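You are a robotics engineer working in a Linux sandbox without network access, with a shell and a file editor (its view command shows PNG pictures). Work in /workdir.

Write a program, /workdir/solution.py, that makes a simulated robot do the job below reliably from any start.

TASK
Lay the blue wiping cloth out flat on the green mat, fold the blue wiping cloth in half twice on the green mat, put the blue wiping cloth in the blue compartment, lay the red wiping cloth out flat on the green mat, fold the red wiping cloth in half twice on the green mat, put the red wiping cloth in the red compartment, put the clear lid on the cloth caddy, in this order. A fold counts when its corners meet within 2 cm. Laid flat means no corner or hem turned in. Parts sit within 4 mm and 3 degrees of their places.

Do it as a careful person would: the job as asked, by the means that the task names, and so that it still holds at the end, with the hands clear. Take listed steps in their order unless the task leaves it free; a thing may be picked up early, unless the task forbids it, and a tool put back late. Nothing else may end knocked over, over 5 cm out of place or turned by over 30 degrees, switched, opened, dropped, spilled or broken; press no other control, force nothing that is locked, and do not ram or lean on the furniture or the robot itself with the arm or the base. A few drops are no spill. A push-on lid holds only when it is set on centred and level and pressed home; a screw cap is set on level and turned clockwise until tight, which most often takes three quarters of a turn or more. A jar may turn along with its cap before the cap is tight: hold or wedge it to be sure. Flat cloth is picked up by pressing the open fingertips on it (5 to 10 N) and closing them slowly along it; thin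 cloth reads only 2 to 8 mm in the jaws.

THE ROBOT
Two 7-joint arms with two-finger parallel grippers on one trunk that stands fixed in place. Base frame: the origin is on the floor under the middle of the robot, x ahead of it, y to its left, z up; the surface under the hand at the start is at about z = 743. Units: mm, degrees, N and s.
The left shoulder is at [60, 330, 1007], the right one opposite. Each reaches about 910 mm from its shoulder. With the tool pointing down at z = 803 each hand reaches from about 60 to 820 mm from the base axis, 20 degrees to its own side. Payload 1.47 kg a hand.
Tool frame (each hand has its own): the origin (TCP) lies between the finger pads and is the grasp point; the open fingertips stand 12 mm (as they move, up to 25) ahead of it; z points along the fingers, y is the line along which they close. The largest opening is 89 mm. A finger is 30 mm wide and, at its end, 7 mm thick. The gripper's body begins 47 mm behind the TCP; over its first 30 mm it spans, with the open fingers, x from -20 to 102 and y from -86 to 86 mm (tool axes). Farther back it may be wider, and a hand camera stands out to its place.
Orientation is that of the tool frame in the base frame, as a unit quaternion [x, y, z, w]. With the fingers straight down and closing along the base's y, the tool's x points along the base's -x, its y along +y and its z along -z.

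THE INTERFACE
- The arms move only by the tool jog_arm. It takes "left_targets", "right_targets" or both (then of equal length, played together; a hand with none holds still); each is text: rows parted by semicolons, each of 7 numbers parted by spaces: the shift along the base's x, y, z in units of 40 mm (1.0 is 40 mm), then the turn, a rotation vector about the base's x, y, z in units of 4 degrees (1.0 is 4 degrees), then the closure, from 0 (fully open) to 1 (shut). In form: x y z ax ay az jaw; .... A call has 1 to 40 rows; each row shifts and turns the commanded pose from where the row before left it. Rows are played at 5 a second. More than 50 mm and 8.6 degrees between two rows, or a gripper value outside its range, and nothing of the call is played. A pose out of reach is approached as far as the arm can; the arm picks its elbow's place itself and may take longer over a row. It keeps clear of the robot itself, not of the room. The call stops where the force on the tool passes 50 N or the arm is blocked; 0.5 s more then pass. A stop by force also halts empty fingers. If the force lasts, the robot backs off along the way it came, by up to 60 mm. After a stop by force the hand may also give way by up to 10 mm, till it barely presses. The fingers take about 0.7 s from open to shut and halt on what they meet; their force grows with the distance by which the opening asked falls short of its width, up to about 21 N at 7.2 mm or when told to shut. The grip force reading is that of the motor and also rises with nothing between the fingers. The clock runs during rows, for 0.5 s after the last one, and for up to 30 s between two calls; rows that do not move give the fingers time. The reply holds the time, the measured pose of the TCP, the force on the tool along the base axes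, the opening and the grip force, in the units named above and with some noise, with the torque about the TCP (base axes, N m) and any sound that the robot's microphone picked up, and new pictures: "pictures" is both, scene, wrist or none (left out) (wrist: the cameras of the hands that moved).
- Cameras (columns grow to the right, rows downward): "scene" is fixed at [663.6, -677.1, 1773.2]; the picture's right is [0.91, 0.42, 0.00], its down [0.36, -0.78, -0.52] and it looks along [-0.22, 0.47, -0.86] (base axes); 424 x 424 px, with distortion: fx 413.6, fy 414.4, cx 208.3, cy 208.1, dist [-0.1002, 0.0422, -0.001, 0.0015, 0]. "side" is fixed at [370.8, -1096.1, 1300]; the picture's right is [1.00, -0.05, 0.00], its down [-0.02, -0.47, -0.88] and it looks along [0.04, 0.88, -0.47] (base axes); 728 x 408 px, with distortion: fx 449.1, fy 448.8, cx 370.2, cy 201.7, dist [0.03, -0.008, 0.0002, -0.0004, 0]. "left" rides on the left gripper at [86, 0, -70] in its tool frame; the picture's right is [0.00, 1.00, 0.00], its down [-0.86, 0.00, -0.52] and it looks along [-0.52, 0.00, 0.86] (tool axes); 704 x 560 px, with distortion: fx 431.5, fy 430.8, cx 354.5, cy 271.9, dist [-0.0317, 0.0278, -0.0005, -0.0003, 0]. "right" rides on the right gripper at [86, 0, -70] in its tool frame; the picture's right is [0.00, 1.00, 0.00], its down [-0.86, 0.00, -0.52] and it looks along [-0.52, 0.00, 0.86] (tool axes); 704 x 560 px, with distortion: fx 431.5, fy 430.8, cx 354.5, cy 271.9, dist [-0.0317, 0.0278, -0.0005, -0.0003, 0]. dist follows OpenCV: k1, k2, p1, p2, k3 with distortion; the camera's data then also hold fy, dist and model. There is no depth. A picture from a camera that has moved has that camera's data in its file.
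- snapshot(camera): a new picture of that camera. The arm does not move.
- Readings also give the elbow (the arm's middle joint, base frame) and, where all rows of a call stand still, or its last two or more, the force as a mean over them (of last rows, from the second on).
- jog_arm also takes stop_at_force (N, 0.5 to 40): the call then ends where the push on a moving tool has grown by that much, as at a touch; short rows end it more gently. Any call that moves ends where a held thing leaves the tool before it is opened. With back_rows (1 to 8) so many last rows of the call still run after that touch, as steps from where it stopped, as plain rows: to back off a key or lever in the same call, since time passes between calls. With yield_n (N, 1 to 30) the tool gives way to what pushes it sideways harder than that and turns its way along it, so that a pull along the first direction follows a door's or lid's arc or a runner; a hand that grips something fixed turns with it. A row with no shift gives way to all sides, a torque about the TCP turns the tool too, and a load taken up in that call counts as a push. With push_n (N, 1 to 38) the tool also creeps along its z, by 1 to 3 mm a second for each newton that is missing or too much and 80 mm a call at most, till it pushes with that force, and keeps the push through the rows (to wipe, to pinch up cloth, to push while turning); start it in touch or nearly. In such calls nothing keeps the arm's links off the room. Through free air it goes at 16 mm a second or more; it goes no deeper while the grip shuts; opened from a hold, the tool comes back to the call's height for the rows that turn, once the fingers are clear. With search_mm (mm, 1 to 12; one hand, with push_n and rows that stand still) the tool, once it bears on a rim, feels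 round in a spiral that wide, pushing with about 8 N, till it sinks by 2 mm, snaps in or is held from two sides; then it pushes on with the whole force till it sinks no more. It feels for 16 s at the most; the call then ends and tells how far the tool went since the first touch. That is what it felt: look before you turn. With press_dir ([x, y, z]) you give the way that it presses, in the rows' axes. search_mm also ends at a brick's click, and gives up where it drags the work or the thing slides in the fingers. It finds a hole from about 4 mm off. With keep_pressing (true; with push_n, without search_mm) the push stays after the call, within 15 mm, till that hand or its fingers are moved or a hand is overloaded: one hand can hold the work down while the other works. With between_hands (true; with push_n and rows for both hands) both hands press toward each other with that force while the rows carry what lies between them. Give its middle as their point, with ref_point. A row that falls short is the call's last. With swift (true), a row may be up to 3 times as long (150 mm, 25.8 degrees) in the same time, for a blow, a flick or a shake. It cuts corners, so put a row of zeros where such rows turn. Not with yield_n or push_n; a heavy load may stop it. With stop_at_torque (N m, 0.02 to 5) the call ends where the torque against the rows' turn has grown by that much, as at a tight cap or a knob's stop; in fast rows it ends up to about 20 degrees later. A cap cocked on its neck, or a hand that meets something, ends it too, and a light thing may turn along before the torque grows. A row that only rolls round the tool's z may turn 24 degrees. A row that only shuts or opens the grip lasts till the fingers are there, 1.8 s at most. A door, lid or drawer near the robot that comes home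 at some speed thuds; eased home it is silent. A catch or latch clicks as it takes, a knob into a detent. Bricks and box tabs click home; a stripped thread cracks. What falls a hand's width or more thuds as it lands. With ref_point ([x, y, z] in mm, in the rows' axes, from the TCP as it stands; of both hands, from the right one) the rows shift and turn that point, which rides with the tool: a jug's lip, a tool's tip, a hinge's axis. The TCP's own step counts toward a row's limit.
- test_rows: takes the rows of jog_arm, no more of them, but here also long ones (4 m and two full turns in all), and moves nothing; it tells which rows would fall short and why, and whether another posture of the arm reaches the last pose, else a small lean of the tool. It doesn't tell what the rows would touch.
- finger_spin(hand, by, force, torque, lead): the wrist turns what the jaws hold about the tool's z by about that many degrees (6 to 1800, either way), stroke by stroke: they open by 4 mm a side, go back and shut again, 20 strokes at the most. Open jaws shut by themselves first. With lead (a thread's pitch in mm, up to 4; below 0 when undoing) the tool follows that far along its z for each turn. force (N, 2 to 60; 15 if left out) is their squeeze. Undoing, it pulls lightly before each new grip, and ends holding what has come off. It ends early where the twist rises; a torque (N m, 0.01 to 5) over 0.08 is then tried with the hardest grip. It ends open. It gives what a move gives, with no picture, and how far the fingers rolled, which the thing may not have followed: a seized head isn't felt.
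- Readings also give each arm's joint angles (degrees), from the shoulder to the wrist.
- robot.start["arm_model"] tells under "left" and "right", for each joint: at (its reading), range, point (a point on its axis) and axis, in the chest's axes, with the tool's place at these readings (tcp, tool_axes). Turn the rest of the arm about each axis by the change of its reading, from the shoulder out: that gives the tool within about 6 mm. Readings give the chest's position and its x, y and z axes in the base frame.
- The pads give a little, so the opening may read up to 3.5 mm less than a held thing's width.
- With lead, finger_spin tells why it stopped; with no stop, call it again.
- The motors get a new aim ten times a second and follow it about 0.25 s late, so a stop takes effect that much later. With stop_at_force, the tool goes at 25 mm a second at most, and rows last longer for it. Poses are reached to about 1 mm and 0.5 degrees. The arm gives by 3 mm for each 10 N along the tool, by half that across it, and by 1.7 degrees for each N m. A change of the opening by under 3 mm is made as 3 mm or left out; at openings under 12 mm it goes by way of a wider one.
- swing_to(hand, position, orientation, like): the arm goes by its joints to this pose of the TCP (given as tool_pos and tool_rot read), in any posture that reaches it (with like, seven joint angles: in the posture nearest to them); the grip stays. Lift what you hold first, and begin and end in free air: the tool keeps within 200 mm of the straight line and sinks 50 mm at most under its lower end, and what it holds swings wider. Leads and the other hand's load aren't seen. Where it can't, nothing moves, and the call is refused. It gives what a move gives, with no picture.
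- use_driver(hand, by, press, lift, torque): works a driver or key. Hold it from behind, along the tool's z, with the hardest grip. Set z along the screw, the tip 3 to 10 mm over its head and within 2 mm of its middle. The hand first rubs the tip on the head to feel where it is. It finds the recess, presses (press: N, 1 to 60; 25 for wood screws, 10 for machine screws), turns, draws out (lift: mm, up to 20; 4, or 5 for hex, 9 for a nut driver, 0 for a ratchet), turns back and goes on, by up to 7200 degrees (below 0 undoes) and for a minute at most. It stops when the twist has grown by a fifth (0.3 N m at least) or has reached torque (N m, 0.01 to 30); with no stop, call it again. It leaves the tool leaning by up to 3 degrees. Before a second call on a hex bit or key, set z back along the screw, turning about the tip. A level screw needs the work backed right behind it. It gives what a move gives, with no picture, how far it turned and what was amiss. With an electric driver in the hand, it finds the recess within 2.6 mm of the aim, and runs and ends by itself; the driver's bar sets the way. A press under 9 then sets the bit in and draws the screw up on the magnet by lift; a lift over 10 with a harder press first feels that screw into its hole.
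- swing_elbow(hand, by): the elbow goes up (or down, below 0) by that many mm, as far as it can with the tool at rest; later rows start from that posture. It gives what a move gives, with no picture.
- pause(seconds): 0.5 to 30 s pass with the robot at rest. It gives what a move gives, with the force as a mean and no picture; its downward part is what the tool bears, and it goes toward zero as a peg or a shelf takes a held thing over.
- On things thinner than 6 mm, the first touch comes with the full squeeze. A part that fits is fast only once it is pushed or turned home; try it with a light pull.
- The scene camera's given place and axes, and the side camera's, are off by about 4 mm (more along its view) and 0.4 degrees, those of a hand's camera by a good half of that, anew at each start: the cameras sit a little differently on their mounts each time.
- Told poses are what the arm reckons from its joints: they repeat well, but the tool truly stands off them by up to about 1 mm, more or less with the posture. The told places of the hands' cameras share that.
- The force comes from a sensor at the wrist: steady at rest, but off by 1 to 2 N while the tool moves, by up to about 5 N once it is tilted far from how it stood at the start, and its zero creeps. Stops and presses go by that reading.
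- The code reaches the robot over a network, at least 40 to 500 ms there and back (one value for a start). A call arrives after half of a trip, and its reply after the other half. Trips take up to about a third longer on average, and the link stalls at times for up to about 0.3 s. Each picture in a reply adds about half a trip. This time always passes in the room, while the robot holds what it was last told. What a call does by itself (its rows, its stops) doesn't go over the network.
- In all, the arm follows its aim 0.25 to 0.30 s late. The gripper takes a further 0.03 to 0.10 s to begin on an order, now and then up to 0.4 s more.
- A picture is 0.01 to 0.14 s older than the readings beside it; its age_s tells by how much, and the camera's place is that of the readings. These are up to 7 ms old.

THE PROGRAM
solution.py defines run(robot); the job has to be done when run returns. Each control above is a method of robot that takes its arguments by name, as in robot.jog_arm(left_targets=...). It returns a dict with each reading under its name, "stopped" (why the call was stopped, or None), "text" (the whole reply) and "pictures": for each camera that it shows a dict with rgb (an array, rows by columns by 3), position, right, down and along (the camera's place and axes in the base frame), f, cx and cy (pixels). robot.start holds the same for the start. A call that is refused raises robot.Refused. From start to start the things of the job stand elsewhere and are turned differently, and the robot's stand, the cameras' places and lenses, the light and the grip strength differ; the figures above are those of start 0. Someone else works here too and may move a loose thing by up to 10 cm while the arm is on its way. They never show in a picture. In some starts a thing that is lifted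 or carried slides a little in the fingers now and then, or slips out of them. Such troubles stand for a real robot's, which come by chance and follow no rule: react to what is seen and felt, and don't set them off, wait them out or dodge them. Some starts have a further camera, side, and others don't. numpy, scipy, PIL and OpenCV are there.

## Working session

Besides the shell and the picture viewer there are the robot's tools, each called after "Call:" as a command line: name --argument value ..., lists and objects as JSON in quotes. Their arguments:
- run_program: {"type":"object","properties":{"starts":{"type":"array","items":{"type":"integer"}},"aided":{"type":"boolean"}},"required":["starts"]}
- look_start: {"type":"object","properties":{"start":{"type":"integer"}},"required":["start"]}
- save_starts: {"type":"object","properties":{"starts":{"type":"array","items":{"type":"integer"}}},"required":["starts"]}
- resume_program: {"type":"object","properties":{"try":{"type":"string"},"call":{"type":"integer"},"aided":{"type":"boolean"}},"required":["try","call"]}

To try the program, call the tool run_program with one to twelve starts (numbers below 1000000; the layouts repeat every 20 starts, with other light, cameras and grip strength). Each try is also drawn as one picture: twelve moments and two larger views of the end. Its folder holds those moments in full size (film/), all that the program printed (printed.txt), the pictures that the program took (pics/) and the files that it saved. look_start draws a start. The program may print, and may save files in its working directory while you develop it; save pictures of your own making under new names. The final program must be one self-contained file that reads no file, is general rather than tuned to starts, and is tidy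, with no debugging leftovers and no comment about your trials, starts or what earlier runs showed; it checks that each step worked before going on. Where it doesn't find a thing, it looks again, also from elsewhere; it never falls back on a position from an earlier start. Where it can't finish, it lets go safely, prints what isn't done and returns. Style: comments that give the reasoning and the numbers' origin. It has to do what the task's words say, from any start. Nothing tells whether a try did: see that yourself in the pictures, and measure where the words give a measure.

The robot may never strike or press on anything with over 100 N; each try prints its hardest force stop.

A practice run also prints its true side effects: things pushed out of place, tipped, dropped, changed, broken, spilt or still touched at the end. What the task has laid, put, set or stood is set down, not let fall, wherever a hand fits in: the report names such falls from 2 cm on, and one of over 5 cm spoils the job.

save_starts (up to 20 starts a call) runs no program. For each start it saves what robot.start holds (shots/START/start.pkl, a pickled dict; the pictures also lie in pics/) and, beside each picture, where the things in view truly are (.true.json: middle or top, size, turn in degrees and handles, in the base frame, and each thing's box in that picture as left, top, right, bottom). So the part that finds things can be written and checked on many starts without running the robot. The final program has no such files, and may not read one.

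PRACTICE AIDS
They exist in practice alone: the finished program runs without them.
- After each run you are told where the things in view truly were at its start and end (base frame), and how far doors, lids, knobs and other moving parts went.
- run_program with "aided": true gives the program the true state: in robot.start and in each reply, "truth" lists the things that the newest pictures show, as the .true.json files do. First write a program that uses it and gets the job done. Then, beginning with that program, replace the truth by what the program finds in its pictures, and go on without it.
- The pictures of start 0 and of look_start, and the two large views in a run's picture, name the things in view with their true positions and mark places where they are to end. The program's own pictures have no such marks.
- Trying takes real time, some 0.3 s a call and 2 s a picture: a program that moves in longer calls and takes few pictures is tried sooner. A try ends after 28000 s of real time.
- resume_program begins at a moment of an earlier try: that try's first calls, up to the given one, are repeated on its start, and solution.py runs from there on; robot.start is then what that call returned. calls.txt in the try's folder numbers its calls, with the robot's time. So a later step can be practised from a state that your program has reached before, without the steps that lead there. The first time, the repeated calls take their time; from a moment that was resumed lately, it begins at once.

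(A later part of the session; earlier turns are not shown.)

View /workdir/t.png

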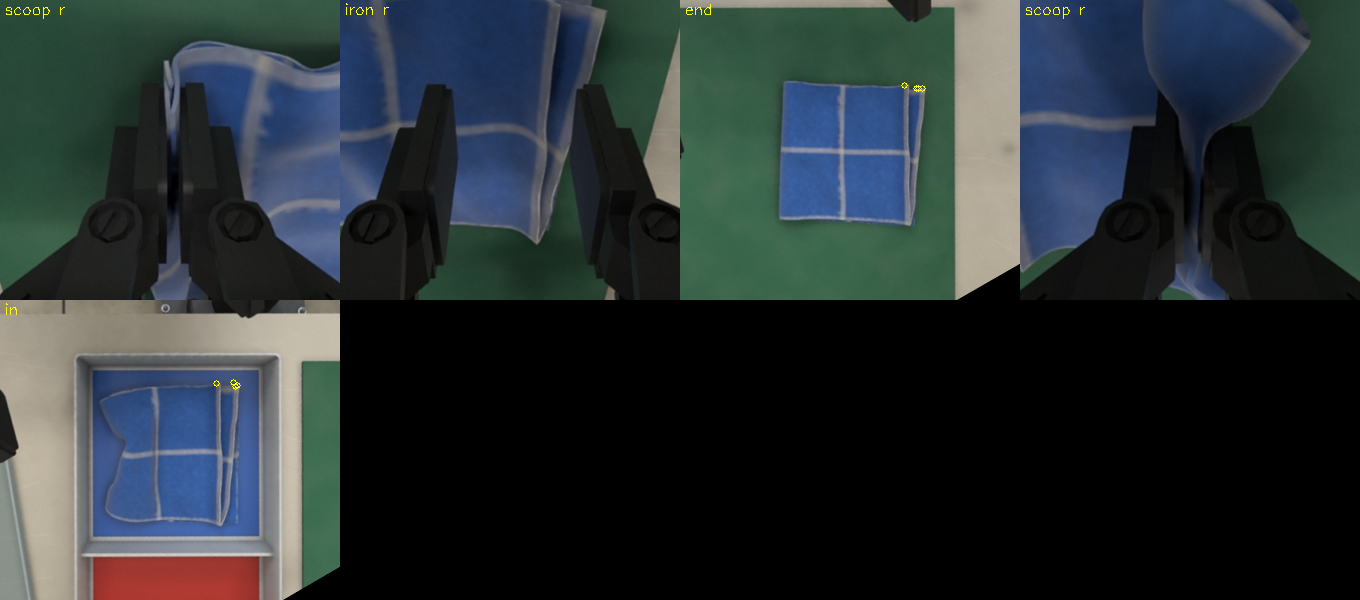

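```bash
cd /workdir; wc -l src/*; cat src/d_job.py
```

```text
  349 src/a_motion.py
  351 src/b_vision.py
  232 src/c_cloth.py
  638 src/d_job.py
 1570 total


# ---------------------------------------------------------------- the job

LOOK_YAW = {"left": 90.0, "right": -150.0}
V = dict(back=6.0, hstep=40.0, deep=47.0, spress=10.0, bite=0.15, over=3.0, land=8.0, lean=35.0, stack=4.0, reach=-4.0, hold=6, clean=400, inset=19, pn=0, pf=28, finset=20, anchor=10, sdeep=50, sp=10, drag=12, dp=2.0, dr=0.6, rows=5, srows=9, flip=0)
FAR = -0.012             # a hanging cloth ends in a corner: each mm from the hold lessens a bend's doubt
OPEN = 0.72 * SEEN ** 2  # ridges and a pleat cover up a quarter at most; more is a flap


class Job:
    def __init__(self, robot):
        self.robot = robot
        self.arms = Arms(robot)
        self.hands = Handling(self.arms)
        self.mat = None
        self.places = {}
        self.begin_cloth()

    def begin_cloth(self):
        self.hint = (np.zeros(2), 0.0)  # a place, and the doubt that each mm away from it adds to a corner
        self.tried = []                 # corners where a pinch has failed since the cloth last moved
        self.hem = (np.zeros(2), 0)     # the hem that was laid last, and how many times running
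        self.misses = 0                 # lays running that have left a flap
        self.near_misses = 0            # lays that have left it open, but not quite flat

    # ---- looking

    def aside(self, hand):
        """Where a hand waits outside the other's view of the mat."""
        return pose((self.mat[0] - 80, self.mat[1] + (420 if hand == "left" else -380)), 900, self.arms.pose[hand][3], 40.0)

    def make_room(self, hand):
        """Send the other hand aside if it is not there yet."""
        goal = self.aside(OTHER[hand])
        if length((goal - self.arms.pose[OTHER[hand]])[:3]) > 20:
            self.arms.travel({OTHER[hand]: goal})

    def look(self, hand, xy, height=420.0, alone=False, yaw=None):
        """A top view round xy. The other hand steps aside unless this one moves `alone`."""
        goals = {hand: look_pose(xy, height, LOOK_YAW[hand] if yaw is None else yaw)}
        if not alone:
            goals[OTHER[hand]] = self.aside(OTHER[hand])
        self.arms.travel(goals)
        return TopView(self.arms.picture(hand), xy)

    def mat_from(self, hand, yaw):
        view = self.look(hand, self.mat, yaw=yaw)
        return view.patches(colour_mask(view.rgb, "green"), 15000)[0]

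    def find_mat(self):
        guess = np.array([480.0, 0.0])
        views = [TopView(shot, guess, (400, 500)) for shot in self.robot.start["pictures"].values()]
        seen = [p for v in views for p in v.patches(colour_mask(v.rgb, "green"), 15000)]
        self.mat = max(seen, key=lambda p: p.area).centre if seen else guess
        for _ in range(3):
            first, guess = self.mat_from("right", -85.0), self.mat
            self.mat, _, self.mat_size = first.box()
            if length(self.mat - guess) < 40:
                break
        # A camera's error on its mount turns with the hand: looks from two sides tell it from the mat's place.
        mats = first, self.mat_from("right", -205.0), self.mat_from("left", 100.0)
        axes = [np.array([m.view.shot["right"], m.view.shot["down"]])[:, :2].T for m in mats]
        error = np.linalg.solve(axes[0] - axes[1], mats[0].box()[0] - mats[1].box()[0])
        self.mat = self.mat - axes[0] @ error
        self.arms.camera_error = {"right": error, "left": np.linalg.solve(axes[2], mats[2].box()[0] - self.mat)}
        print("mats", [(m.box()[0].round(1), m.box()[2].round(1)) for m in mats])
        # The cloth is worked on a little toward the robot, where both hands reach all of it.
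        self.middle = self.mat + [-12.0, np.clip(-0.1 * self.mat[1], -8, 8)]
        self.caddy = self.mat + [0, -300]

    def cloth_in(self, view, colour):
        """The cloth on the table; the caddy's floors and things beyond the table have its colour too."""
        found = [p for p in view.cloths(colour) if p.area > 6000 and p.centre[1] > self.mat[1] - 200
                 and p.centre[0] > self.mat[0] - 260 and length(p.centre - self.mat) < 560]
        return min(found, key=lambda p: length(p.centre - self.mat), default=None)

    def find_cloth(self, colour, height=420.0):
        """Look where the cloth was last seen or laid, then all over the table."""
        search = self.mat + np.array([(0, 300), (0, 0), (200, 300), (0, 480), (220, 0)])
        for place in [self.places.get(colour, search[0]), *search]:
            for _ in range(3):
                hand = "left" if place[1] > self.mat[1] + 120 else "right"
                cloth = self.cloth_in(self.look(hand, place, height), colour)
                if cloth is None:
                    break
                off, place = length(cloth.centre - place), cloth.centre
                self.places[colour] = place
                if cloth.whole and off < 150 or off < 30:
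                    break
            if cloth is not None:
                return cloth
        raise Trouble("the %s cloth is not in view" % colour)

    def held_cloth(self, colour, hand, xy):
        cloth = self.cloth_in(self.look(hand, xy, 380.0, alone=True), colour)
        if cloth is None:
            raise Trouble("the %s cloth is not where it was laid" % colour)
        return cloth

    # ---- laying flat

    def floor(self, xy):
        return MAT_Z if (abs(xy - self.mat) < self.mat_size / 2 + 15).all() else TABLE_Z

    def failures_at(self, corner):
        return sum(length(corner.place - place) < 45 for place in self.tried)

    def corner_hold(self, hand, cloth, corner, edge):
        """Place and yaw for a pinch at a corner, its ridge along the edge that leaves by `edge`.

        28 mm in from that edge the outer fingertip just stands on the hem; each failure sends the
        next pinch farther in. As in a pair of hands, the left hand has its camera over the edge,
        the right one away from it.
        """
        inward = across(edge) * np.sign(across(edge) @ corner.inward)
        deeper = 12 * min(self.failures_at(corner), 2)
        spot = cloth.foothold(corner.place + (20 + deeper) * edge + (28 + deeper) * inward, edge, 36.0)
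        return spot, yaw_along(hand, OUTWARD[hand] * edge)

    def next_hold(self, hand, cloth, released):
        """The best corner for this hand while the other one holds on, and its spot, yaw and pitch; or None."""
        arms, options = self.arms, []
        held = arms.pose[OTHER[hand]][:2]
        for corner in cloth.corners():
            toward, away = unit(held - corner.place), length(held - corner.place)
            # Where no corner is plain to see, the farthest bend is the likeliest one.
            doubt = corner.doubt + FAR * (V["clean"] if corner.doubt < 2.2 and V["clean"] else away) + self.failures_at(corner) / 2
            for edge, pitch in product((corner.ahead, corner.behind), (0.0, 20.0) if hand == "left" else (0.0,)):
                spot, yaw = self.corner_hold(hand, cloth, corner, edge)
                fresh = all(length(spot - place) > 70 for place in released)
                if fresh and away > 130 and arms.reaches(hand, spot) and all(
                        arms.gap({hand: pose(spot, MAT_Z + up, yaw, 36.0, pitch)}) > 8 for up in (0, 35, 70, 100)):
                    options.append((doubt - edge @ toward + abs(yaw - PAIR_YAW[hand]) / 180 + pitch / 100,
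                                    corner, (spot, yaw, pitch)))
        return min(options, key=lambda o: o[0])[1:] if options else None

    def measure_drop(self, colour, spot):
        """How far the cloth hangs from the left hand, seen from the side by the right one."""
        arms, side_look = self.arms, pose(spot - [45, 250], MAT_Z + 160, -100.0, 89.0, 85.0)
        arms.move({"right": [changed(side_look, pitch=50.0), side_look]})
        self.hands.check_holds(["left"])
        drop = hanging_length(arms.picture("right"), arms.tip("left"), colour, self.mat)
        if drop is None:
            # A short one ends above the background that it can be told from.
            arms.shift(["left"], (0, 0, -105), hold=1)
            drop = hanging_length(arms.picture("right"), arms.tip("left"), colour, self.mat)
        return drop or 130.0

    def first_hold(self, cloth):
        """Pinch a heap at its best corner with the left hand; returns the doubt about that corner."""
        corners = [c for c in cloth.corners() if self.arms.reaches("left", c.place + 35 * c.inward)]
        if not corners:
            raise Trouble("no corner of the cloth is within reach")
        corner = min(corners, key=lambda c: c.doubt + self.failures_at(c) + self.hint[1] * length(c.place - self.hint[0]))
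        self.make_room("left")
        edge = max((corner.ahead, corner.behind), key=lambda e: abs(e[1]))
        spot = self.corner_hold("left", cloth, corner, edge)[0]
        press = 8.0 if self.failures_at(corner) else 4.0
        self.tried.append(corner.place)
        self.hands.pinch({"left": (spot, yaw_for("left", edge, 90.0), 0.0)}, press=press, floor=self.floor(spot))
        self.hands.check_holds(["left"])
        return corner.doubt

    def trail(self, colour):
        """Lift what the left hand holds and draw it out long over the mat; returns how far it hung."""
        arms = self.arms
        self.places[colour], self.tried = self.middle, []
        hang = pose(self.mat + [0, 40], MAT_Z + 375, PAIR_YAW["left"])
        arms.move({"left": [changed(arms.pose["left"], z=MAT_Z + 200), hang]})
        if arms.wound_up("left"):
            arms.unwind("left")
            arms.move({"left": hang}, hold=5)
        drop = self.measure_drop(colour, hang[:2])
        way, lane = ramp(drop, 18), self.mat + [-90, -160]
        # The hand leans ahead, which takes its camera out of the other hand's way.
        arms.move({"left": pose(lane, MAT_Z + way[0][1] + CLEAR, PAIR_YAW["left"], 0.0, 25.0),
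                   "right": pose(lane - [0, 330], MAT_Z + 240, -120.0, 89.0, LOOK_PITCH)}, hold=2)
        self.hands.lay(["left"], (0, 1), way, land=4.0, step=34.0)
        self.hint = (arms.pose["left"][:2].copy(), FAR)
        self.places[colour] = self.hint[0] - [0, drop / 2]
        return drop

    def lay_pair(self, way, points, span, yaws=None, **landing):
        """Lay a cloth from both hands so that it would lie in the middle of the mat."""
        # The way begins no nearer than 185 mm, where the hands would meet the arms' feet.
        start = max(self.middle[0] + (80 - points[-1][0]) * way, 185.0)
        self.tried = []
        self.hands.carry_pair(np.array([start, self.middle[1]]), MAT_Z + points[0][1] + CLEAR, span, yaws)
        self.hands.lay(HANDS, (way, 0), points, **landing)
        self.hint = (np.array([self.arms.pose["left"][0], self.middle[1]]), 0.0)

    def unfurl(self, colour, cloth):
        """Open a heap so that a hem lies free.

        Drawn out by one corner, it ends in the opposite one. Laid down from these two it is
        a triangle, whose tip is a third corner; from that and its neighbour it falls open.
        """
        arms, hands = self.arms, self.hands
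        doubts = {"left": self.first_hold(cloth)}
        # From a corner it hangs by 280 mm or more; else the next lift goes by the tip that trails now.
        if self.trail(colour) < 268:
            return hands.let_go(["left"])
        free, released = "right", []
        cloth = self.held_cloth(colour, free, arms.pose["left"][:2] - [0, 230])
        for _ in range(4):
            corner = self.take_corner(free, colour, cloth, released)
            if corner is None:
                break
            # The hold that has been on longer counts as the worse one, and so does a double one.
            doubts[OTHER[free]] += 4.0
            doubts[free] = corner.doubt
            left, right = arms.pose["left"][:2], arms.pose["right"][:2]
            span = hands.stretch(315.0)
            # Pinches at the ends of an edge are 200 to 240 mm apart, those across the cloth more.
            # From an edge it has to trail on the side that it lies on now, or the held hem turns over.
            way = 1 if span > 262 or across(left - right) @ (cloth.centre - right) > 0 else -1
            print("span %.0f" % span, way)
            if span < 140:
                raise Trouble("the hands hold the cloth too near together")
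            self.lay_pair(way, ramp(172, 24) if span > 245 else ramp(SIDE - 45, 16), span, PAIR_YAW, land=4.0, step=34.0)
            self.places[colour] = self.middle
            free = max(HANDS, key=lambda h: doubts[h] + 5.0 * (arms.width(h) >= DOUBLE))
            released = [arms.pose[free][:2]]
            hands.let_go([free])
            arms.raise_elbows([OTHER[free]])
            cloth = self.held_cloth(colour, free, self.middle + [-20 * way, 40 * OUTWARD[free]])
            print("     area %.2f" % (cloth.area / SEEN ** 2), free)
            if span < 262 and cloth.area > 0.66 * SEEN ** 2:
                break
        hands.let_go([h for h in HANDS if arms.pose[h][6] == 0])

    def take_corner(self, hand, colour, cloth, released):
        """Pinch one layer at the best free corner, which is returned; a miss or a double pinch is tried anew."""
        arms, press = self.arms, 4.0
        for tries in range(3):
            found = self.next_hold(hand, cloth, released)
            if found is None:
                break
            corner, hold = found
            self.tried.append(corner.place)
            self.hands.pinch({hand: hold}, press=press, floor=self.floor(hold[0]))
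            if arms.width(hand) < HELD:
                press = 8.0
            elif arms.width(hand) < DOUBLE or tries:
                return corner
            else:
                # The pinch has raised the upper layer from the lower one, which a lighter one leaves lying.
                press = 2.5
                arms.move({hand: changed(arms.pose[hand], (*(-20 * corner.inward), -8))})
                self.hands.let_go([hand])
            cloth = self.held_cloth(colour, hand, hold[0] + 0.2 * (hold[0] - arms.pose[OTHER[hand]][:2]))
        return None

    def hem_holds(self, cloth, ways, inset):
        """The best two pinches `inset` from a hem's ends, and the side (1 far, -1 near) that it has to go to."""
        arms, options = self.arms, []
        for doubt, first, last in cloth.hems():
            edge = unit(last - first)
            spots = [cloth.foothold(end + inset[0] * s * edge + inset[1] * across(edge), edge, 36.0, 40)
                     for end, s in ((first, 1), (last, -1))]
            # What one lay by a hem has not mended, a second one by the same hem seldom does.
            repeats = self.hem[1] * (length((first + last) / 2 - self.hem[0]) < 90)
            # The cloth has to trail on the side that it lies on now, or the held hem turns over.
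            for way in ways:
                spot = dict(zip(("right", "left"), spots[::way]))
< truncated lines 273-352 >
...es.

        Only a scoop takes both layers. It leaves a kink that makes the last 15 mm stand up,
        so that end is ironed afterward.
        """
        arms, hands, ends = self.arms, self.hands, strip.square()
        first, last = unit(ends[2] - ends[3]), unit(ends[1] - ends[0])
        inward = unit(ends[0] - ends[3] + ends[1] - ends[2])
        # The far side goes to the hand whose shoulder is nearer. The hands lean apart to find room.
        far, near = HANDS if self.mat[1] > 20 else HANDS[::-1]
        start = {near: ends[3] + V['inset'] * first, far: ends[2] - V['finset'] * first}
        goal = {h: ends[0] + (V['inset'] + length(start[h] - start[near])) * last for h in HANDS}
        yaws = {near: yaw_along(near, -first), far: yaw_along(far, first)}
        if abs(arms.reading[near + "_joint angles"][2]) > 90:
            self.make_room(near)
            arms.unwind(near)
        pitch = {near: -V["pn"], far: -V["pf"]}
        hands.scoop({h: (start[h], yaws[h], pitch[h]) for h in HANDS}, inward, V["deep"], 2, V["spress"], V["rows"])
        hands.check_holds(HANDS)
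        goal = {h: xy - (V["deep"] - V["over"]) * inward for h, xy in goal.items()}
        hands.turn_over({near: (goal[near], yaw_along(near, -last)), far: (goal[far], yaw_along(far, last))}, V["land"], V["lean"])
        hands.check_holds(HANDS)
        hands.drop_end(inward)
        hands.iron({h: xy - V["anchor"] * inward for h, xy in goal.items()}, inward, V["deep"] + V["reach"] + V["anchor"] - 10)
        arms.move({far: changed(arms.pose[far], (60, 0, 30)), near: changed(arms.pose[near], (-60, 0, 30))})
        return ends.mean(0) + SIDE / 4 * inward

    def take_packet(self, packet):
        """Scoop a packet up by its last fold; returns how long it trails from the fingers."""
        ends = packet.square()
        back, line = (ends[2] + ends[3]) / 2, unit(ends[2] - ends[3])
        self.hands.scoop({"right": (back, yaw_along("right", line), 0.0)}, across(line), V["sdeep"], 4, V["sp"], V["srows"])
        if self.arms.width("right") < 3.0:
            self.hands.let_go(["right"])
            raise Trouble("the fingers hold only a part of the packet")
        return length((ends[0] + ends[1]) / 2 - back) - V["sdeep"] + 5

    def is_strip(self, cloth):
        if not (cloth.whole and self.on_mat(cloth) and abs(cloth.box()[1][1]) < 0.3):
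            return False
        return bool((abs(cloth.box()[2] - [SEEN / 2, SEEN]) < 16).all())

    def is_packet(self, cloth):
        if not (cloth.whole and self.on_mat(cloth) and abs(cloth.box()[1][1]) < 0.5):
            return False
        return bool((abs(cloth.box()[2] - SEEN / 2) < 22).all())

    # ---- stowing

    def find_compartment(self, colour):
        """Centre and axis of a compartment's coloured floor, and a view of it from straight above."""
        for shift, height in (((0, 0), 330), ((0, 0), 480), ((0, -120), 480)):
            place = self.caddy[:2] + [-90 if colour == "blue" else 90, 0] + shift
            for _ in range(3):
                view = self.look("right", place, height)
                floors = [p for p in view.patches(colour_mask(view.rgb, colour), 22000) if p.area < 36000
                          and length(p.centre - place) < 200]
                if not floors:
                    break
                centre, axis, _ = floors[0].box()
                if height == 330 and length(centre - place) < 25:
                    return centre, axis, view
                place, height = centre, 330
        raise Trouble("the %s compartment is not in view" % colour)

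    def carry_in(self, packet, centre, axis):
        """Take the packet by its last fold and draw it over the rim into the compartment."""
        arms, hands, tail = self.arms, self.hands, self.take_packet(packet)
        inward = -across(axis) * (-1 if V["flip"] else 1)
        wall, end = centre - 88 * inward, tail + 26
        way = [pose(wall + u * inward, MAT_Z + z, yaw_along("right", axis)) for u, z in
               ((-55, tail + 35), (0, tail + 12), (0.4 * tail, 46 + 0.35 * tail), (0.8 * tail, 60),
                (end - 10, 42), (end, 24), (end, 11))]
        high = MAT_Z + tail + 75
        arms.move({"right": [changed(arms.pose["right"], z=high), changed(way[0], z=high), way[0]]}, 30.0, hold=1)
        hands.check_holds(["right"])
        arms.move({"right": way[1:]}, 16.0)
        hands.check_holds(["right"])
        arms.move({"right": [changed(way[-1], (*(u * inward), up), opening=20.0)
                             for u, up in ((1, 0), (3, 1), (12, 6), (14, 30), (10, 110))]})

    def take_back(self, colour, spot):
        """Draw a cloth out of the caddy, onto the mat."""
        self.hands.pinch({"right": (spot, -180.0, 0.0)}, 44.0, 7.0, MAT_Z + 6)
        self.hands.check_holds(["right"])
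        self.arms.shift(["right"], z=MAT_Z + 330)
        self.places[colour] = self.middle
        self.set_down()

    def is_stowed(self, colour, centre, axis, before):
        self.look("right", centre, 330.0)
        return True

    def stow(self, colour, packet):
        centre, axis, before = self.find_compartment(colour)
        self.carry_in(packet, centre, axis)
        if self.is_stowed(colour, centre, axis, before):
            return True
        self.take_back(colour, centre)
        return False

    def put_away(self, colour):
        """Each round looks at the cloth and takes the one step that its state calls for."""
        folds = 0
        self.begin_cloth()
        for _ in range(60):
            try:
                cloth = self.find_cloth(colour, 330.0 if folds > 1 else 410.0)
                if folds == 2 and self.is_packet(cloth):
                    if self.stow(colour, cloth):
                        return
                    folds = 0
                elif folds == 1 and self.is_strip(cloth):
                    self.places[colour], folds = self.fold_second(cloth), 2
                elif self.is_flat(cloth):
                    self.places[colour], folds = self.fold_first(cloth), 1
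                else:
                    failed, folds = folds, 0
                    self.flatten(colour, cloth, failed)
            except Trouble:
                fail()
                self.recover()
        raise Trouble("the %s cloth is not folded and put away" % colour)

    # ---- the lid

    def locate(self, name, place, finder):
        """What `finder` tells of a rigid thing. Two looks from opposite sides cancel the camera's error."""
        self.make_room("right")
        for shift, height in (((0, 0), 350), ((0, 0), 480), ((130, -60), 480), ((-90, -60), 480), ((0, 120), 480)):
            finds, aim = [], place + shift
            for _ in range(5):
                # The first look is from the side that the wrist is turned to already.
                yaw = -270.0 if (self.arms.pose["right"][3] < -180) != bool(finds) else -90.0
                self.arms.travel({"right": look_pose(aim, height, yaw)})
                found = finder(self.arms.picture("right"), aim)
                if found is None:
                    break
                centred = height == 350 and length(found[:2] - aim) < (18 if finds else 45)
                finds, aim, height = finds + [found] if centred else [], found[:2], 350
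                if len(finds) == 2:
                    return np.mean(finds, 0)
        raise Trouble("the %s is not to be found" % name)

    def feel_down(self, p, lowest):
        """Go down from the pose p to the first touch; returns the fingertips' height there."""
        self.arms.travel({"right": p})
        if not self.arms.move({"right": changed(p, z=lowest)}, 5.0, stop_at_force=4.0):
            return lowest
        return self.arms.tip("right")[2] + tip_shortfall(p[6])

    def take_lid(self, lid, foot):
        """Grip the knob as deep as the lid allows; the lid's foot is no higher than `foot`."""
        arms = self.arms
        # The fingers close along the lid's length, so that its long ends cannot dip.
        above = pose(lid, foot + 46, lid[2] - 90, 60.0, lid[3])
        top = self.feel_down(above, TABLE_Z)
        # Shutting fingers grow longer, so the tips are set 2 mm over the lid as they will be then.
        arms.move({"right": [changed(above, z=top + 2), changed(above, z=top + 2, opening=0.0)]}, hold=3)
        print('grip', top, arms.width('right'))
        if abs(arms.width("right") - KNOB) > 4:
            raise Trouble("the knob is not in the fingers")

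    def set_lid(self, place, foot):
        """Carry the lid low to a place (x, y, turn) and set it down with its foot at that height."""
        arms = self.arms
        held = arms.pose["right"]
        # 16 mm over the rim leave room for a lid that sinks in the fingers.
        over = pose(place, max(RIM_Z + 28, held[2] + 20), place[2] - 90)
        arms.move({"right": [changed(held, z=over[2]), over]}, 30.0, hold=1)
        if abs(arms.width("right") - KNOB) > 4:
            raise Trouble("the lid has slipped")
        over = changed(over, (*(place[:2] - arms.tip("right")[:2]), 0))
        arms.move({"right": changed(over, z=foot + PLATE - 6)}, 3.0, stop_at_force=4.0)
        print('touch', (arms.tip('right') - [*place[:2], foot + PLATE + 2]).round(1))
        self.release_lid()

    def release_lid(self):
        p = changed(self.arms.pose["right"], z=self.arms.tip("right")[2], opening=60.0)
        self.arms.move({"right": [p, p, p, changed(p, (0, 0, 45))]})

    def jiggle_lid(self, caddy):
        """Push the knob 4 mm each way between loose fingers: the lip drops in as it passes its seat."""
        for turn in (caddy[2], caddy[2] - 90):
            over = pose(caddy, RIM_Z + 50, turn - 90, 60.0)
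            self.feel_down(over, RIM_Z + PLATE + 4)
            loose = changed(self.arms.pose["right"], opening=KNOB + 5)
            way = [changed(loose, (*(u * heading(turn)), 0)) for u in (0, 0, 6.5, 6.5, -6.5, -6.5, 0)]
            self.arms.move({"right": way + [changed(loose, opening=60.0), over]}, 4.5)

    def lid_is_home(self, caddy):
        """A lid that is not in its seat has its lip on the rim, 7 mm higher, at one of two opposite corners."""
        corner = 150 * heading(caddy[2]) + 60 * across(heading(caddy[2]))
        tops = [self.feel_down(pose(caddy[:2] + s * corner, RIM_Z + 18, caddy[2] - 90), RIM_Z - 3) for s in (1, -1)]
        self.arms.shift(["right"], z=TRAVEL_Z + 10)
        print('tops', tops)
        return all(abs(top - SEAT_Z - PLATE) < 3 for top in tops)

    def close_caddy(self):
        place, spare = self.caddy[:2] + [40, -240], None
        for _ in range(7):
            lid = self.locate("lid", place, lid_in)
            print('lid', lid.round(1), _thing(self.arms, 'clear lid'))
            try:
                if spare is not None and (abs(lid[:2] - self.caddy[:2]) < LID - 5).all():
                    # It lies wrong on the caddy, or leans on it: back to the table, to begin anew.
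                    self.take_lid(lid, RIM_Z)
                    self.set_lid(spare, TABLE_Z)
                else:
                    spare = lid if spare is None else spare
                    self.caddy = self.locate("caddy", self.caddy[:2], caddy_in)
                    self.take_lid(lid, TABLE_Z)
                    self.set_lid(self.caddy, SEAT_Z)
                    for _ in range(2):
                        if self.lid_is_home(self.caddy):
                            return
                        self.jiggle_lid(self.caddy)
                    if self.lid_is_home(self.caddy):
                        return
            except Trouble:
                fail()
                self.release_lid()
            place = self.arms.pose["right"][:2].copy()
        raise Trouble("the lid is not on the caddy")

    # ---- when a step fails

    def set_down(self):
        """Set down what the hands hold, over the mat, and open them."""
        arms = self.arms
        holding = [h for h in HANDS if arms.pose[h][6] == 0 and arms.width(h) >= HELD]
        for h in set(HANDS) - set(holding):
            if arms.pose[h][2] < TRAVEL_Z - 15:
                self.hands.let_go([h])
            arms.travel({h: self.aside(h)})
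        if holding:
            here = np.mean([arms.pose[h][:3] for h in holding], 0)
            # Going down on a slope draws the cloth out long instead of heaping it up.
            shift = self.middle - here[:2]
            shift += unit(shift) * np.clip(here[2] - MAT_Z + 70 - length(shift), 0, 120)
            arms.move({h: changed(arms.pose[h], (*shift, 0), z=MAT_Z + 14, roll=0.0) for h in holding}, 30.0)
            self.hands.let_go(holding)
            self.hint = (here[:2] + shift, FAR)

    def recover(self):
        """Get the hands free; where the way to the mat is barred, they go straight down and open."""
        arms = self.arms
        for step in (self.set_down, arms.raise_elbows, self.set_down, arms.part, self.set_down):
            try:
                step()
            except Trouble:
                fail()
                continue
            if step == self.set_down:
                return
        for h in HANDS:
            try:
                if arms.pose[h][6] == 0 and arms.width(h) >= HELD:
                    arms.move({h: changed(arms.pose[h], z=MAT_Z + 14)}, 20.0, stop_at_force=6.0)
                self.hands.let_go([h])
            except Trouble:
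                fail()


def hanging_length(shot, top, colour, mat):
    """How far a cloth hangs below the point `top` in a picture from the side, or None."""
    sideways = unit(np.cross([0, 0, 1], top - shot["position"]))
    down, aside = np.mgrid[0:top[2] - MAT_Z, -130:131].astype(float)
    points = top + aside[..., None] * sideways - down[..., None] * np.array([0, 0, 1.0])
    rgb = cv2.remap(shot["rgb"], project(shot, points).astype(np.float32), None, cv2.INTER_LINEAR)
    # Only the table round the mat counts as background: beyond it stand other coloured things.
    sight = points - shot["position"]
    behind = shot["position"] + sight * ((MAT_Z - shot["position"][2]) / np.minimum(sight[..., 2:], -1))
    clear = (behind[..., 0] > mat[0] - 225) & (np.linalg.norm(behind[..., :2] - mat, axis=-1) < 640)
    mask = cv2.morphologyEx((colour_mask(rgb, colour) & clear).astype(np.uint8), cv2.MORPH_OPEN, disc(3))
    count, _, stats, _ = cv2.connectedComponentsWithStats(cv2.morphologyEx(mask, cv2.MORPH_CLOSE, disc(11)))
    if count < 2:
        return None  # it ends above that background
    part = stats[1 + np.argmax(stats[1:, cv2.CC_STAT_AREA])]
    return float(part[cv2.CC_STAT_TOP] + part[cv2.CC_STAT_HEIGHT]) + 4  # the pale hem goes unseen


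def run(robot):
    job = Job(robot)
    try:
        job.find_mat()
        for colour in ("blue", "red"):
            job.put_away(colour)
        job.close_caddy()
    except Trouble as trouble:
        print("Not done:", trouble)
        job.recover()
    job.arms.travel({h: changed(job.aside(h), z=980.0) for h in HANDS})
```

```bash
cd /workdir; cat src/c_cloth.py
```

```text
# ---------------------------------------------------------------- handling cloth

HELD = 1.0          # shut jaws read 0, a pinch of cloth 1.5 or more
DOUBLE = 3.5        # one layer reads 3.2 at most, two mostly read 3.6 or more
JAMMED = 8.5        # more than four layers read: the cloth stands crosswise between the jaws
LAYER = 1.15        # a layer's share of a stack's height
CLEAR = 14.0        # a hem is carried this much over a ramp's top: dragged the wrong way, it would tuck


def yaw_along(hand, way):
    """The yaw that puts the camera on the side `way`, or the nearest that the wrist allows."""
    low, high = YAW_RANGE[hand]
    middle = (low + high) / 2
    yaw = np.degrees(np.arctan2(-way[1], -way[0]))
    return float(np.clip(middle + (yaw - middle + 180) % 360 - 180, low, high))


def ramp(drop, doubt, shallow=4.0):
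    """Travel and height of a hand that lays down a cloth that hangs by drop +- doubt.

    A hem tucks under if the cloth is stood on it. So the way falls by only 1 in `shallow`
    while the hem may be touching down. It never gets steeper than 1 in 1, for then the
    hand would pay out more cloth than it covers ground, and that makes a pleat.
    """
    rod = drop - doubt
    points = [(0.0, drop + doubt)]
    for z, run in ((rod - 6, shallow), (0.8 * rod - 5, 2.0), (35.0, 1.0), (30.0, 3.0)):
        points.append((points[-1][0] + run * (points[-1][1] - z), z))
    return points


def roll_for(yaw, way, lean):
    """The roll that makes the fingertips trail by `lean` when the hand goes along `way`."""
    return lean * np.sign(np.array([-np.sin(np.radians(yaw)), np.cos(np.radians(yaw))]) @ way)


def straddle(anchor, way, yaw, pitch, opening, rise):
    """The pose that has one fingertip at `anchor`, and the other one along `way` from it, `rise` higher."""
    roll = -roll_for(yaw, way, np.degrees(np.arcsin(rise / (max(opening, 20.0) + 5))))
    axes = orientation(yaw, pitch, roll)
    jaw = axes[:, 1] * np.sign(axes[:2, 1] @ way)
    # Of a leaning fingertip, 30 by 7 mm, it is the lowest corner that stands at the anchor's height.
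    tip = anchor + opening / 2 * jaw + tip_shortfall(opening) * axes[:, 2]
    return changed(pose(tip, tip[2] + 15 * abs(axes[2, 0]) + 7 * max(jaw[2], 0), yaw, opening, pitch), roll=roll)


class Handling:
    """What the hands can do with a cloth: pinch, hang, stretch, lay down, let go."""

    def __init__(self, arms):
        self.arms = arms

    def touch(self, poses, press):
        """Set the fingertips down on the cloth; returns poses that push by `press`."""
        arms, down = self.arms, {}
        for h, p in poses.items():
            # Fingertips on cloth stand 2 mm over what it lies on.
            down[h] = changed(p, (0, 0, 2 + arms.dip(h, p) - tip_shortfall(p[6]) - GIVE * press))
        arms.travel({h: changed(p, (0, 0, 14 + GIVE * press)) for h, p in down.items()})
        zero = {h: arms.force(h)[2] for h in poses}
        for _ in range(7):
            arms.move(down, 8.0, hold=1)
            push = {h: arms.force(h)[2] - zero[h] for h in poses}
            down = {h: changed(down[h], (0, 0, GIVE * (f - press) - 0.7 * (f < 1))) for h, f in push.items()}
            if all(max(1.0, 0.8 * press - 1.5) <= f <= press + 6 for h, f in push.items()):
                return down
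        raise Trouble("the fingertips do not come to rest on the cloth")

    def closing(self, p, pace):
        """Poses that shut the fingers by `pace` mm a row, with their tips at one height.

        Openings under 12 mm go by way of a wider one, so the steps end at 13. The slight
        turns keep the rows at their pace: a row that only shuts waits for the fingers.
        """
        along = orientation(*p[3:6])[:, 2]
        widths = [*np.linspace(p[6], 13, int(p[6] / pace)), 0, 0, 0]
        return [changed(p, (tip_shortfall(w) - tip_shortfall(p[6])) * along, opening=w, yaw=p[3] + 0.6 * (k % 2))
                for k, w in enumerate(widths, 1)]

    def pinch(self, holds, opening=36.0, press=4.0, floor=MAT_Z, pace=9.0):
        """Press the open fingertips on the cloth, close them along it, and lift a little.

        A narrow, light pinch takes the top layer alone; by a fold, a firm one takes both.
        """
        poses = {h: pose(xy, floor, yaw, opening, pitch) for h, (xy, yaw, pitch) in holds.items()}
        ways = {h: self.closing(p, pace) for h, p in self.touch(poses, press).items()}
        self.arms.move({h: way + [changed(way[-1], (0, 0, up)) for up in (8, 20)] for h, way in ways.items()})

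    def pinch_top(self, holds, inward, press, floor):
        """Pinch the top layer alone: after a miss or a double pinch a hand tries farther `inward`."""
        for tries_left in (2, 1, 0):
            self.pinch(holds, press=press, floor=floor)
            widths = {h: self.arms.width(h) for h in holds if not HELD <= self.arms.width(h) < DOUBLE}
            if not widths or not tries_left:
                break
            self.let_go(widths, 10.0)
            holds = {h: (holds[h][0] + inward[h], *holds[h][1:]) for h in widths}
            press = 8.0 if min(widths.values()) < HELD else 2.5
        self.check_holds(inward)

    def scoop(self, holds, inward, deep, layers, press, rows):
        """Take all layers at an edge: one fingertip stands on them, the other sweeps the edge up to it.

        `holds` gives each hand's point on the edge, yaw and pitch.
        """
        arms, opening, heights = self.arms, deep + 5, []
        # Level fingers feel the stack with the inner tip; rolled ones feel the mat with the outer tip.
        for drop, floor in ((0.0, layers * LAYER - 1), (layers * LAYER + 5, -1.5)):
            poses = {h: changed(straddle([*(edge + deep * inward), MAT_Z], -inward, yaw, pitch, opening, -drop), z=MAT_Z + floor)
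                     for h, (edge, yaw, pitch) in holds.items()}
            self.touch(poses, 4.0)
            heights.append({h: arms.tip(h)[2] + tip_shortfall(opening) - arms.dip(h, p) for h, p in poses.items()})
        ways = {}
        for h, (edge, yaw, pitch) in holds.items():
            stack = np.clip(heights[0][h] - heights[1][h], 0.65 * layers * LAYER, 8.0)
            anchor = [*(edge + deep * inward), heights[1][h] + stack - GIVE * press]
            way = [straddle(anchor, -inward, yaw + 0.6 * (k % 2), pitch, w, -stack - V["bite"])
                   for k, w in enumerate([opening, opening, *np.linspace(opening, 13, rows + 1)[1:], 0, 0, 0])]
            ways[h] = way + [changed(way[-1], (0, 0, 12), roll=0.0)] * 2
        arms.move(ways)
        print("     scoop", [np.round([q[h] - MAT_Z for q in heights], 1) for h in holds], [arms.width(h) for h in holds])

    def turn_over(self, goals, land, lean):
        """Carry a held end in an arc to the goals (place, yaw), leaning by `lean` toward them.

        The arc is a fifth flatter than a half circle: a taut cloth would draw its bottom along.
        """
        arms, ways = self.arms, {}
        for h, (goal, yaw) in goals.items():
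            p, way = arms.pose[h], goal - arms.pose[h][:2]
            ways[h] = []
            for part, rise in ((0.1, 0.33), (0.25, 0.6), (0.42, 0.76), (0.58, 0.76), (0.75, 0.6), (0.9, 0.36),
                               (0.99, 0.14), (1.0, 0.0)):
                to = pose(p[:2] + part * way, MAT_Z + land + rise * length(way) / 2, p[3] + part * (yaw - p[3]), 0.0, p[4])
                to[5] = min(1.0, 2 * part) * roll_for(yaw, way, lean)
                ways[h].append(changed(to, (0, 0, arms.dip(h, to))))
        arms.move(ways, 26.0, hold=1)

    def drop_end(self, way):
        """Open and rise, so that the end in the jaws falls over forward."""
        arms = self.arms
        arms.move({h: [changed(p, (*(u * way), up), opening=w, yaw=p[3] + 0.6 * (k % 2)) for k, (u, up, w) in
                       enumerate(((0, 1, 13), (0, 3, 20), (1, 9, 22), (3, 20, 22), (4, 40, 22)))]
                   for h, p in arms.pose.items()})

    def iron(self, anchors, way, reach):
        """One fingertip holds a packet down, the other pushes its standing end over and presses it flat."""
        ways = {}
        for h, xy in anchors.items():
            yaw, pitch = self.arms.pose[h][3:5]
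            drag = V["drag"]
            steps = [(0, 40, 0, 3), (0, 40, 0, 3), (0, 8, 0, 3), (0, -1, 0, 3), *((0, -1, w, 3) for w in np.linspace(13, reach, 5)),
                     *[(0, -V["dp"], reach, -0.5)] * 3,
                     *((u, -V["dp"], reach - u, -V["dr"]) for u in np.linspace(0, drag, 4)), *[(drag, -V["dp"], reach - drag, -V["dr"])] * 2,
                     (drag, 8, reach - drag + 4, 0), (drag, 45, reach - drag + 4, 0)]
            ways[h] = [straddle([*(xy + u * way), MAT_Z + V["stack"] + up], way, yaw + 0.6 * (k % 2), pitch, w, rise)
                       for k, (u, up, w, rise) in enumerate(steps)]
        self.arms.move(ways, 22.0)

    def check_holds(self, hands):
        for h in hands:
            if self.arms.width(h) < HELD:
                raise Trouble("the %s hand holds no cloth" % h)

    def let_go(self, hands, rise=90.0):
        """Open where the hands are; rise slowly until the fingers are off the cloth."""
        self.arms.move({h: [changed(self.arms.pose[h], (0, 0, up), opening=40.0)
                            for up in (1, 2, 10, rise)] for h in hands})

    def spread(self, hands, way):
        """Undo a pinch at a hem: open while pressing, and draw the hem out along `way`."""
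        ways = {}
        for h in hands:
            p = self.arms.pose[h]
            p = changed(p, z=MAT_Z + 2 + self.arms.dip(h, p) - GIVE * 5)
            # The rear finger all but stands on the cloth, while the front one takes the hem along.
            ways[h] = [p] + [changed(p, (*((w / 2 + 8 * w / 44) * np.asarray(way)), -tip_shortfall(w)), opening=w)
                             for w in (13.0, 21.0, 29.0, 37.0, 44.0, 44.0)]
            ways[h] += [changed(ways[h][-1], (0, 0, up)) for up in (8, 90)]
        self.arms.move(ways)

    def slip_off(self, hands, way):
        """Let go of a fold with leaning fingers: forward first, or they would flick it back."""
        self.arms.move({h: [changed(self.arms.pose[h], (*(u * np.asarray(way)), up), opening=18.0)
                            for u, up in ((1, 1), (3, 2), (14, 5), (30, 14), (36, 80))] for h in hands})

    def stretch(self, most):
        """Part the hands until the cloth is taut, or to `most`; returns how far apart they may stay."""
        arms = self.arms
        line = (arms.pose["left"] - arms.pose["right"])[:2]
        if length(line) > most - 10:
            return length(line)
        part = (most - length(line)) / 2 * unit(line)
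        taut = arms.move({h: changed(arms.pose[h], (*(OUTWARD[h] * part), 15)) for h in HANDS}, 3.7, stop_at_force=3.5)
        self.check_holds(HANDS)
        # A stop comes 0.25 s late, which is about 4 mm for each hand.
        return length((arms.pose["left"] - arms.pose["right"])[:2]) - 8 * taut

    def carry_pair(self, middle, z, span, yaws=None, lean=0.0):
        """Lift a cloth by both hands, `span` apart, to hang along y.

        The hands turn with the line between them, unless their yaws are given.
        """
        arms = self.arms
        left, right = arms.pose["left"][:2], arms.pose["right"][:2]
        here, turn = (left + right) / 2, np.arctan2(*(left - right))
        yaws = yaws or {h: arms.pose[h][3] + np.degrees(turn) for h in HANDS}
        # A camera between the hands needs 200 mm of span and two need 240; else their hands lean apart.
        inward = [h for h in HANDS if abs(yaws[h]) < 180]
        pitch = {h: np.clip(0.6 * (160 + 40 * len(inward) - span), 0, 28) * (h in inward) for h in HANDS}
        ways = {h: [] for h in HANDS}
        for part, rise in ((0.0, 0.08), (0.2, 0.6), (0.45, 0.92), (0.75, 1.0), (1.0, 1.0)):
            line = np.array([np.sin(turn * (1 - part)), np.cos(turn * (1 - part))])
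            for h in HANDS:
                p = arms.pose[h]
                to = pose(here + part * (middle - here) + OUTWARD[h] * span / 2 * line, p[2] + rise * (z - p[2]),
                          p[3] + part * (yaws[h] - p[3]), 0.0, p[4] + min(1.0, 0.5 + rise) * (pitch[h] - p[4]) if pitch[h] > p[4] else p[4] + part * (pitch[h] - p[4]))
                ways[h].append(changed(to, roll=part * roll_for(yaws[h], (1, 0), lean)))
        arms.move(ways, 46.0, hold=2)
        self.check_holds(HANDS)

    def lay(self, hands, way, points, land=2.0, step=28.0, back=12.0):
        """Draw a hanging cloth down along `way` by a ramp of (travel, height) points."""
        arms, way = self.arms, np.asarray(way, float)
        # Going back while landing leaves slack, so that the held part is not pulled under.
        end = points[-1][0]
        points = [*points, (end - back / 3, 22), (end - back * 2 / 3, 16), (end - back, land + 2), (end - back, land)]
        ways = {h: [changed(arms.pose[h], (*(u * way), 0), z=MAT_Z + z) for u, z in points] for h in hands}
        arms.move({h: [changed(p, (0, 0, arms.dip(h, ways[h][-1]))) for p in ways[h]] for h in hands}, step)
        self.check_holds(hands)
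```

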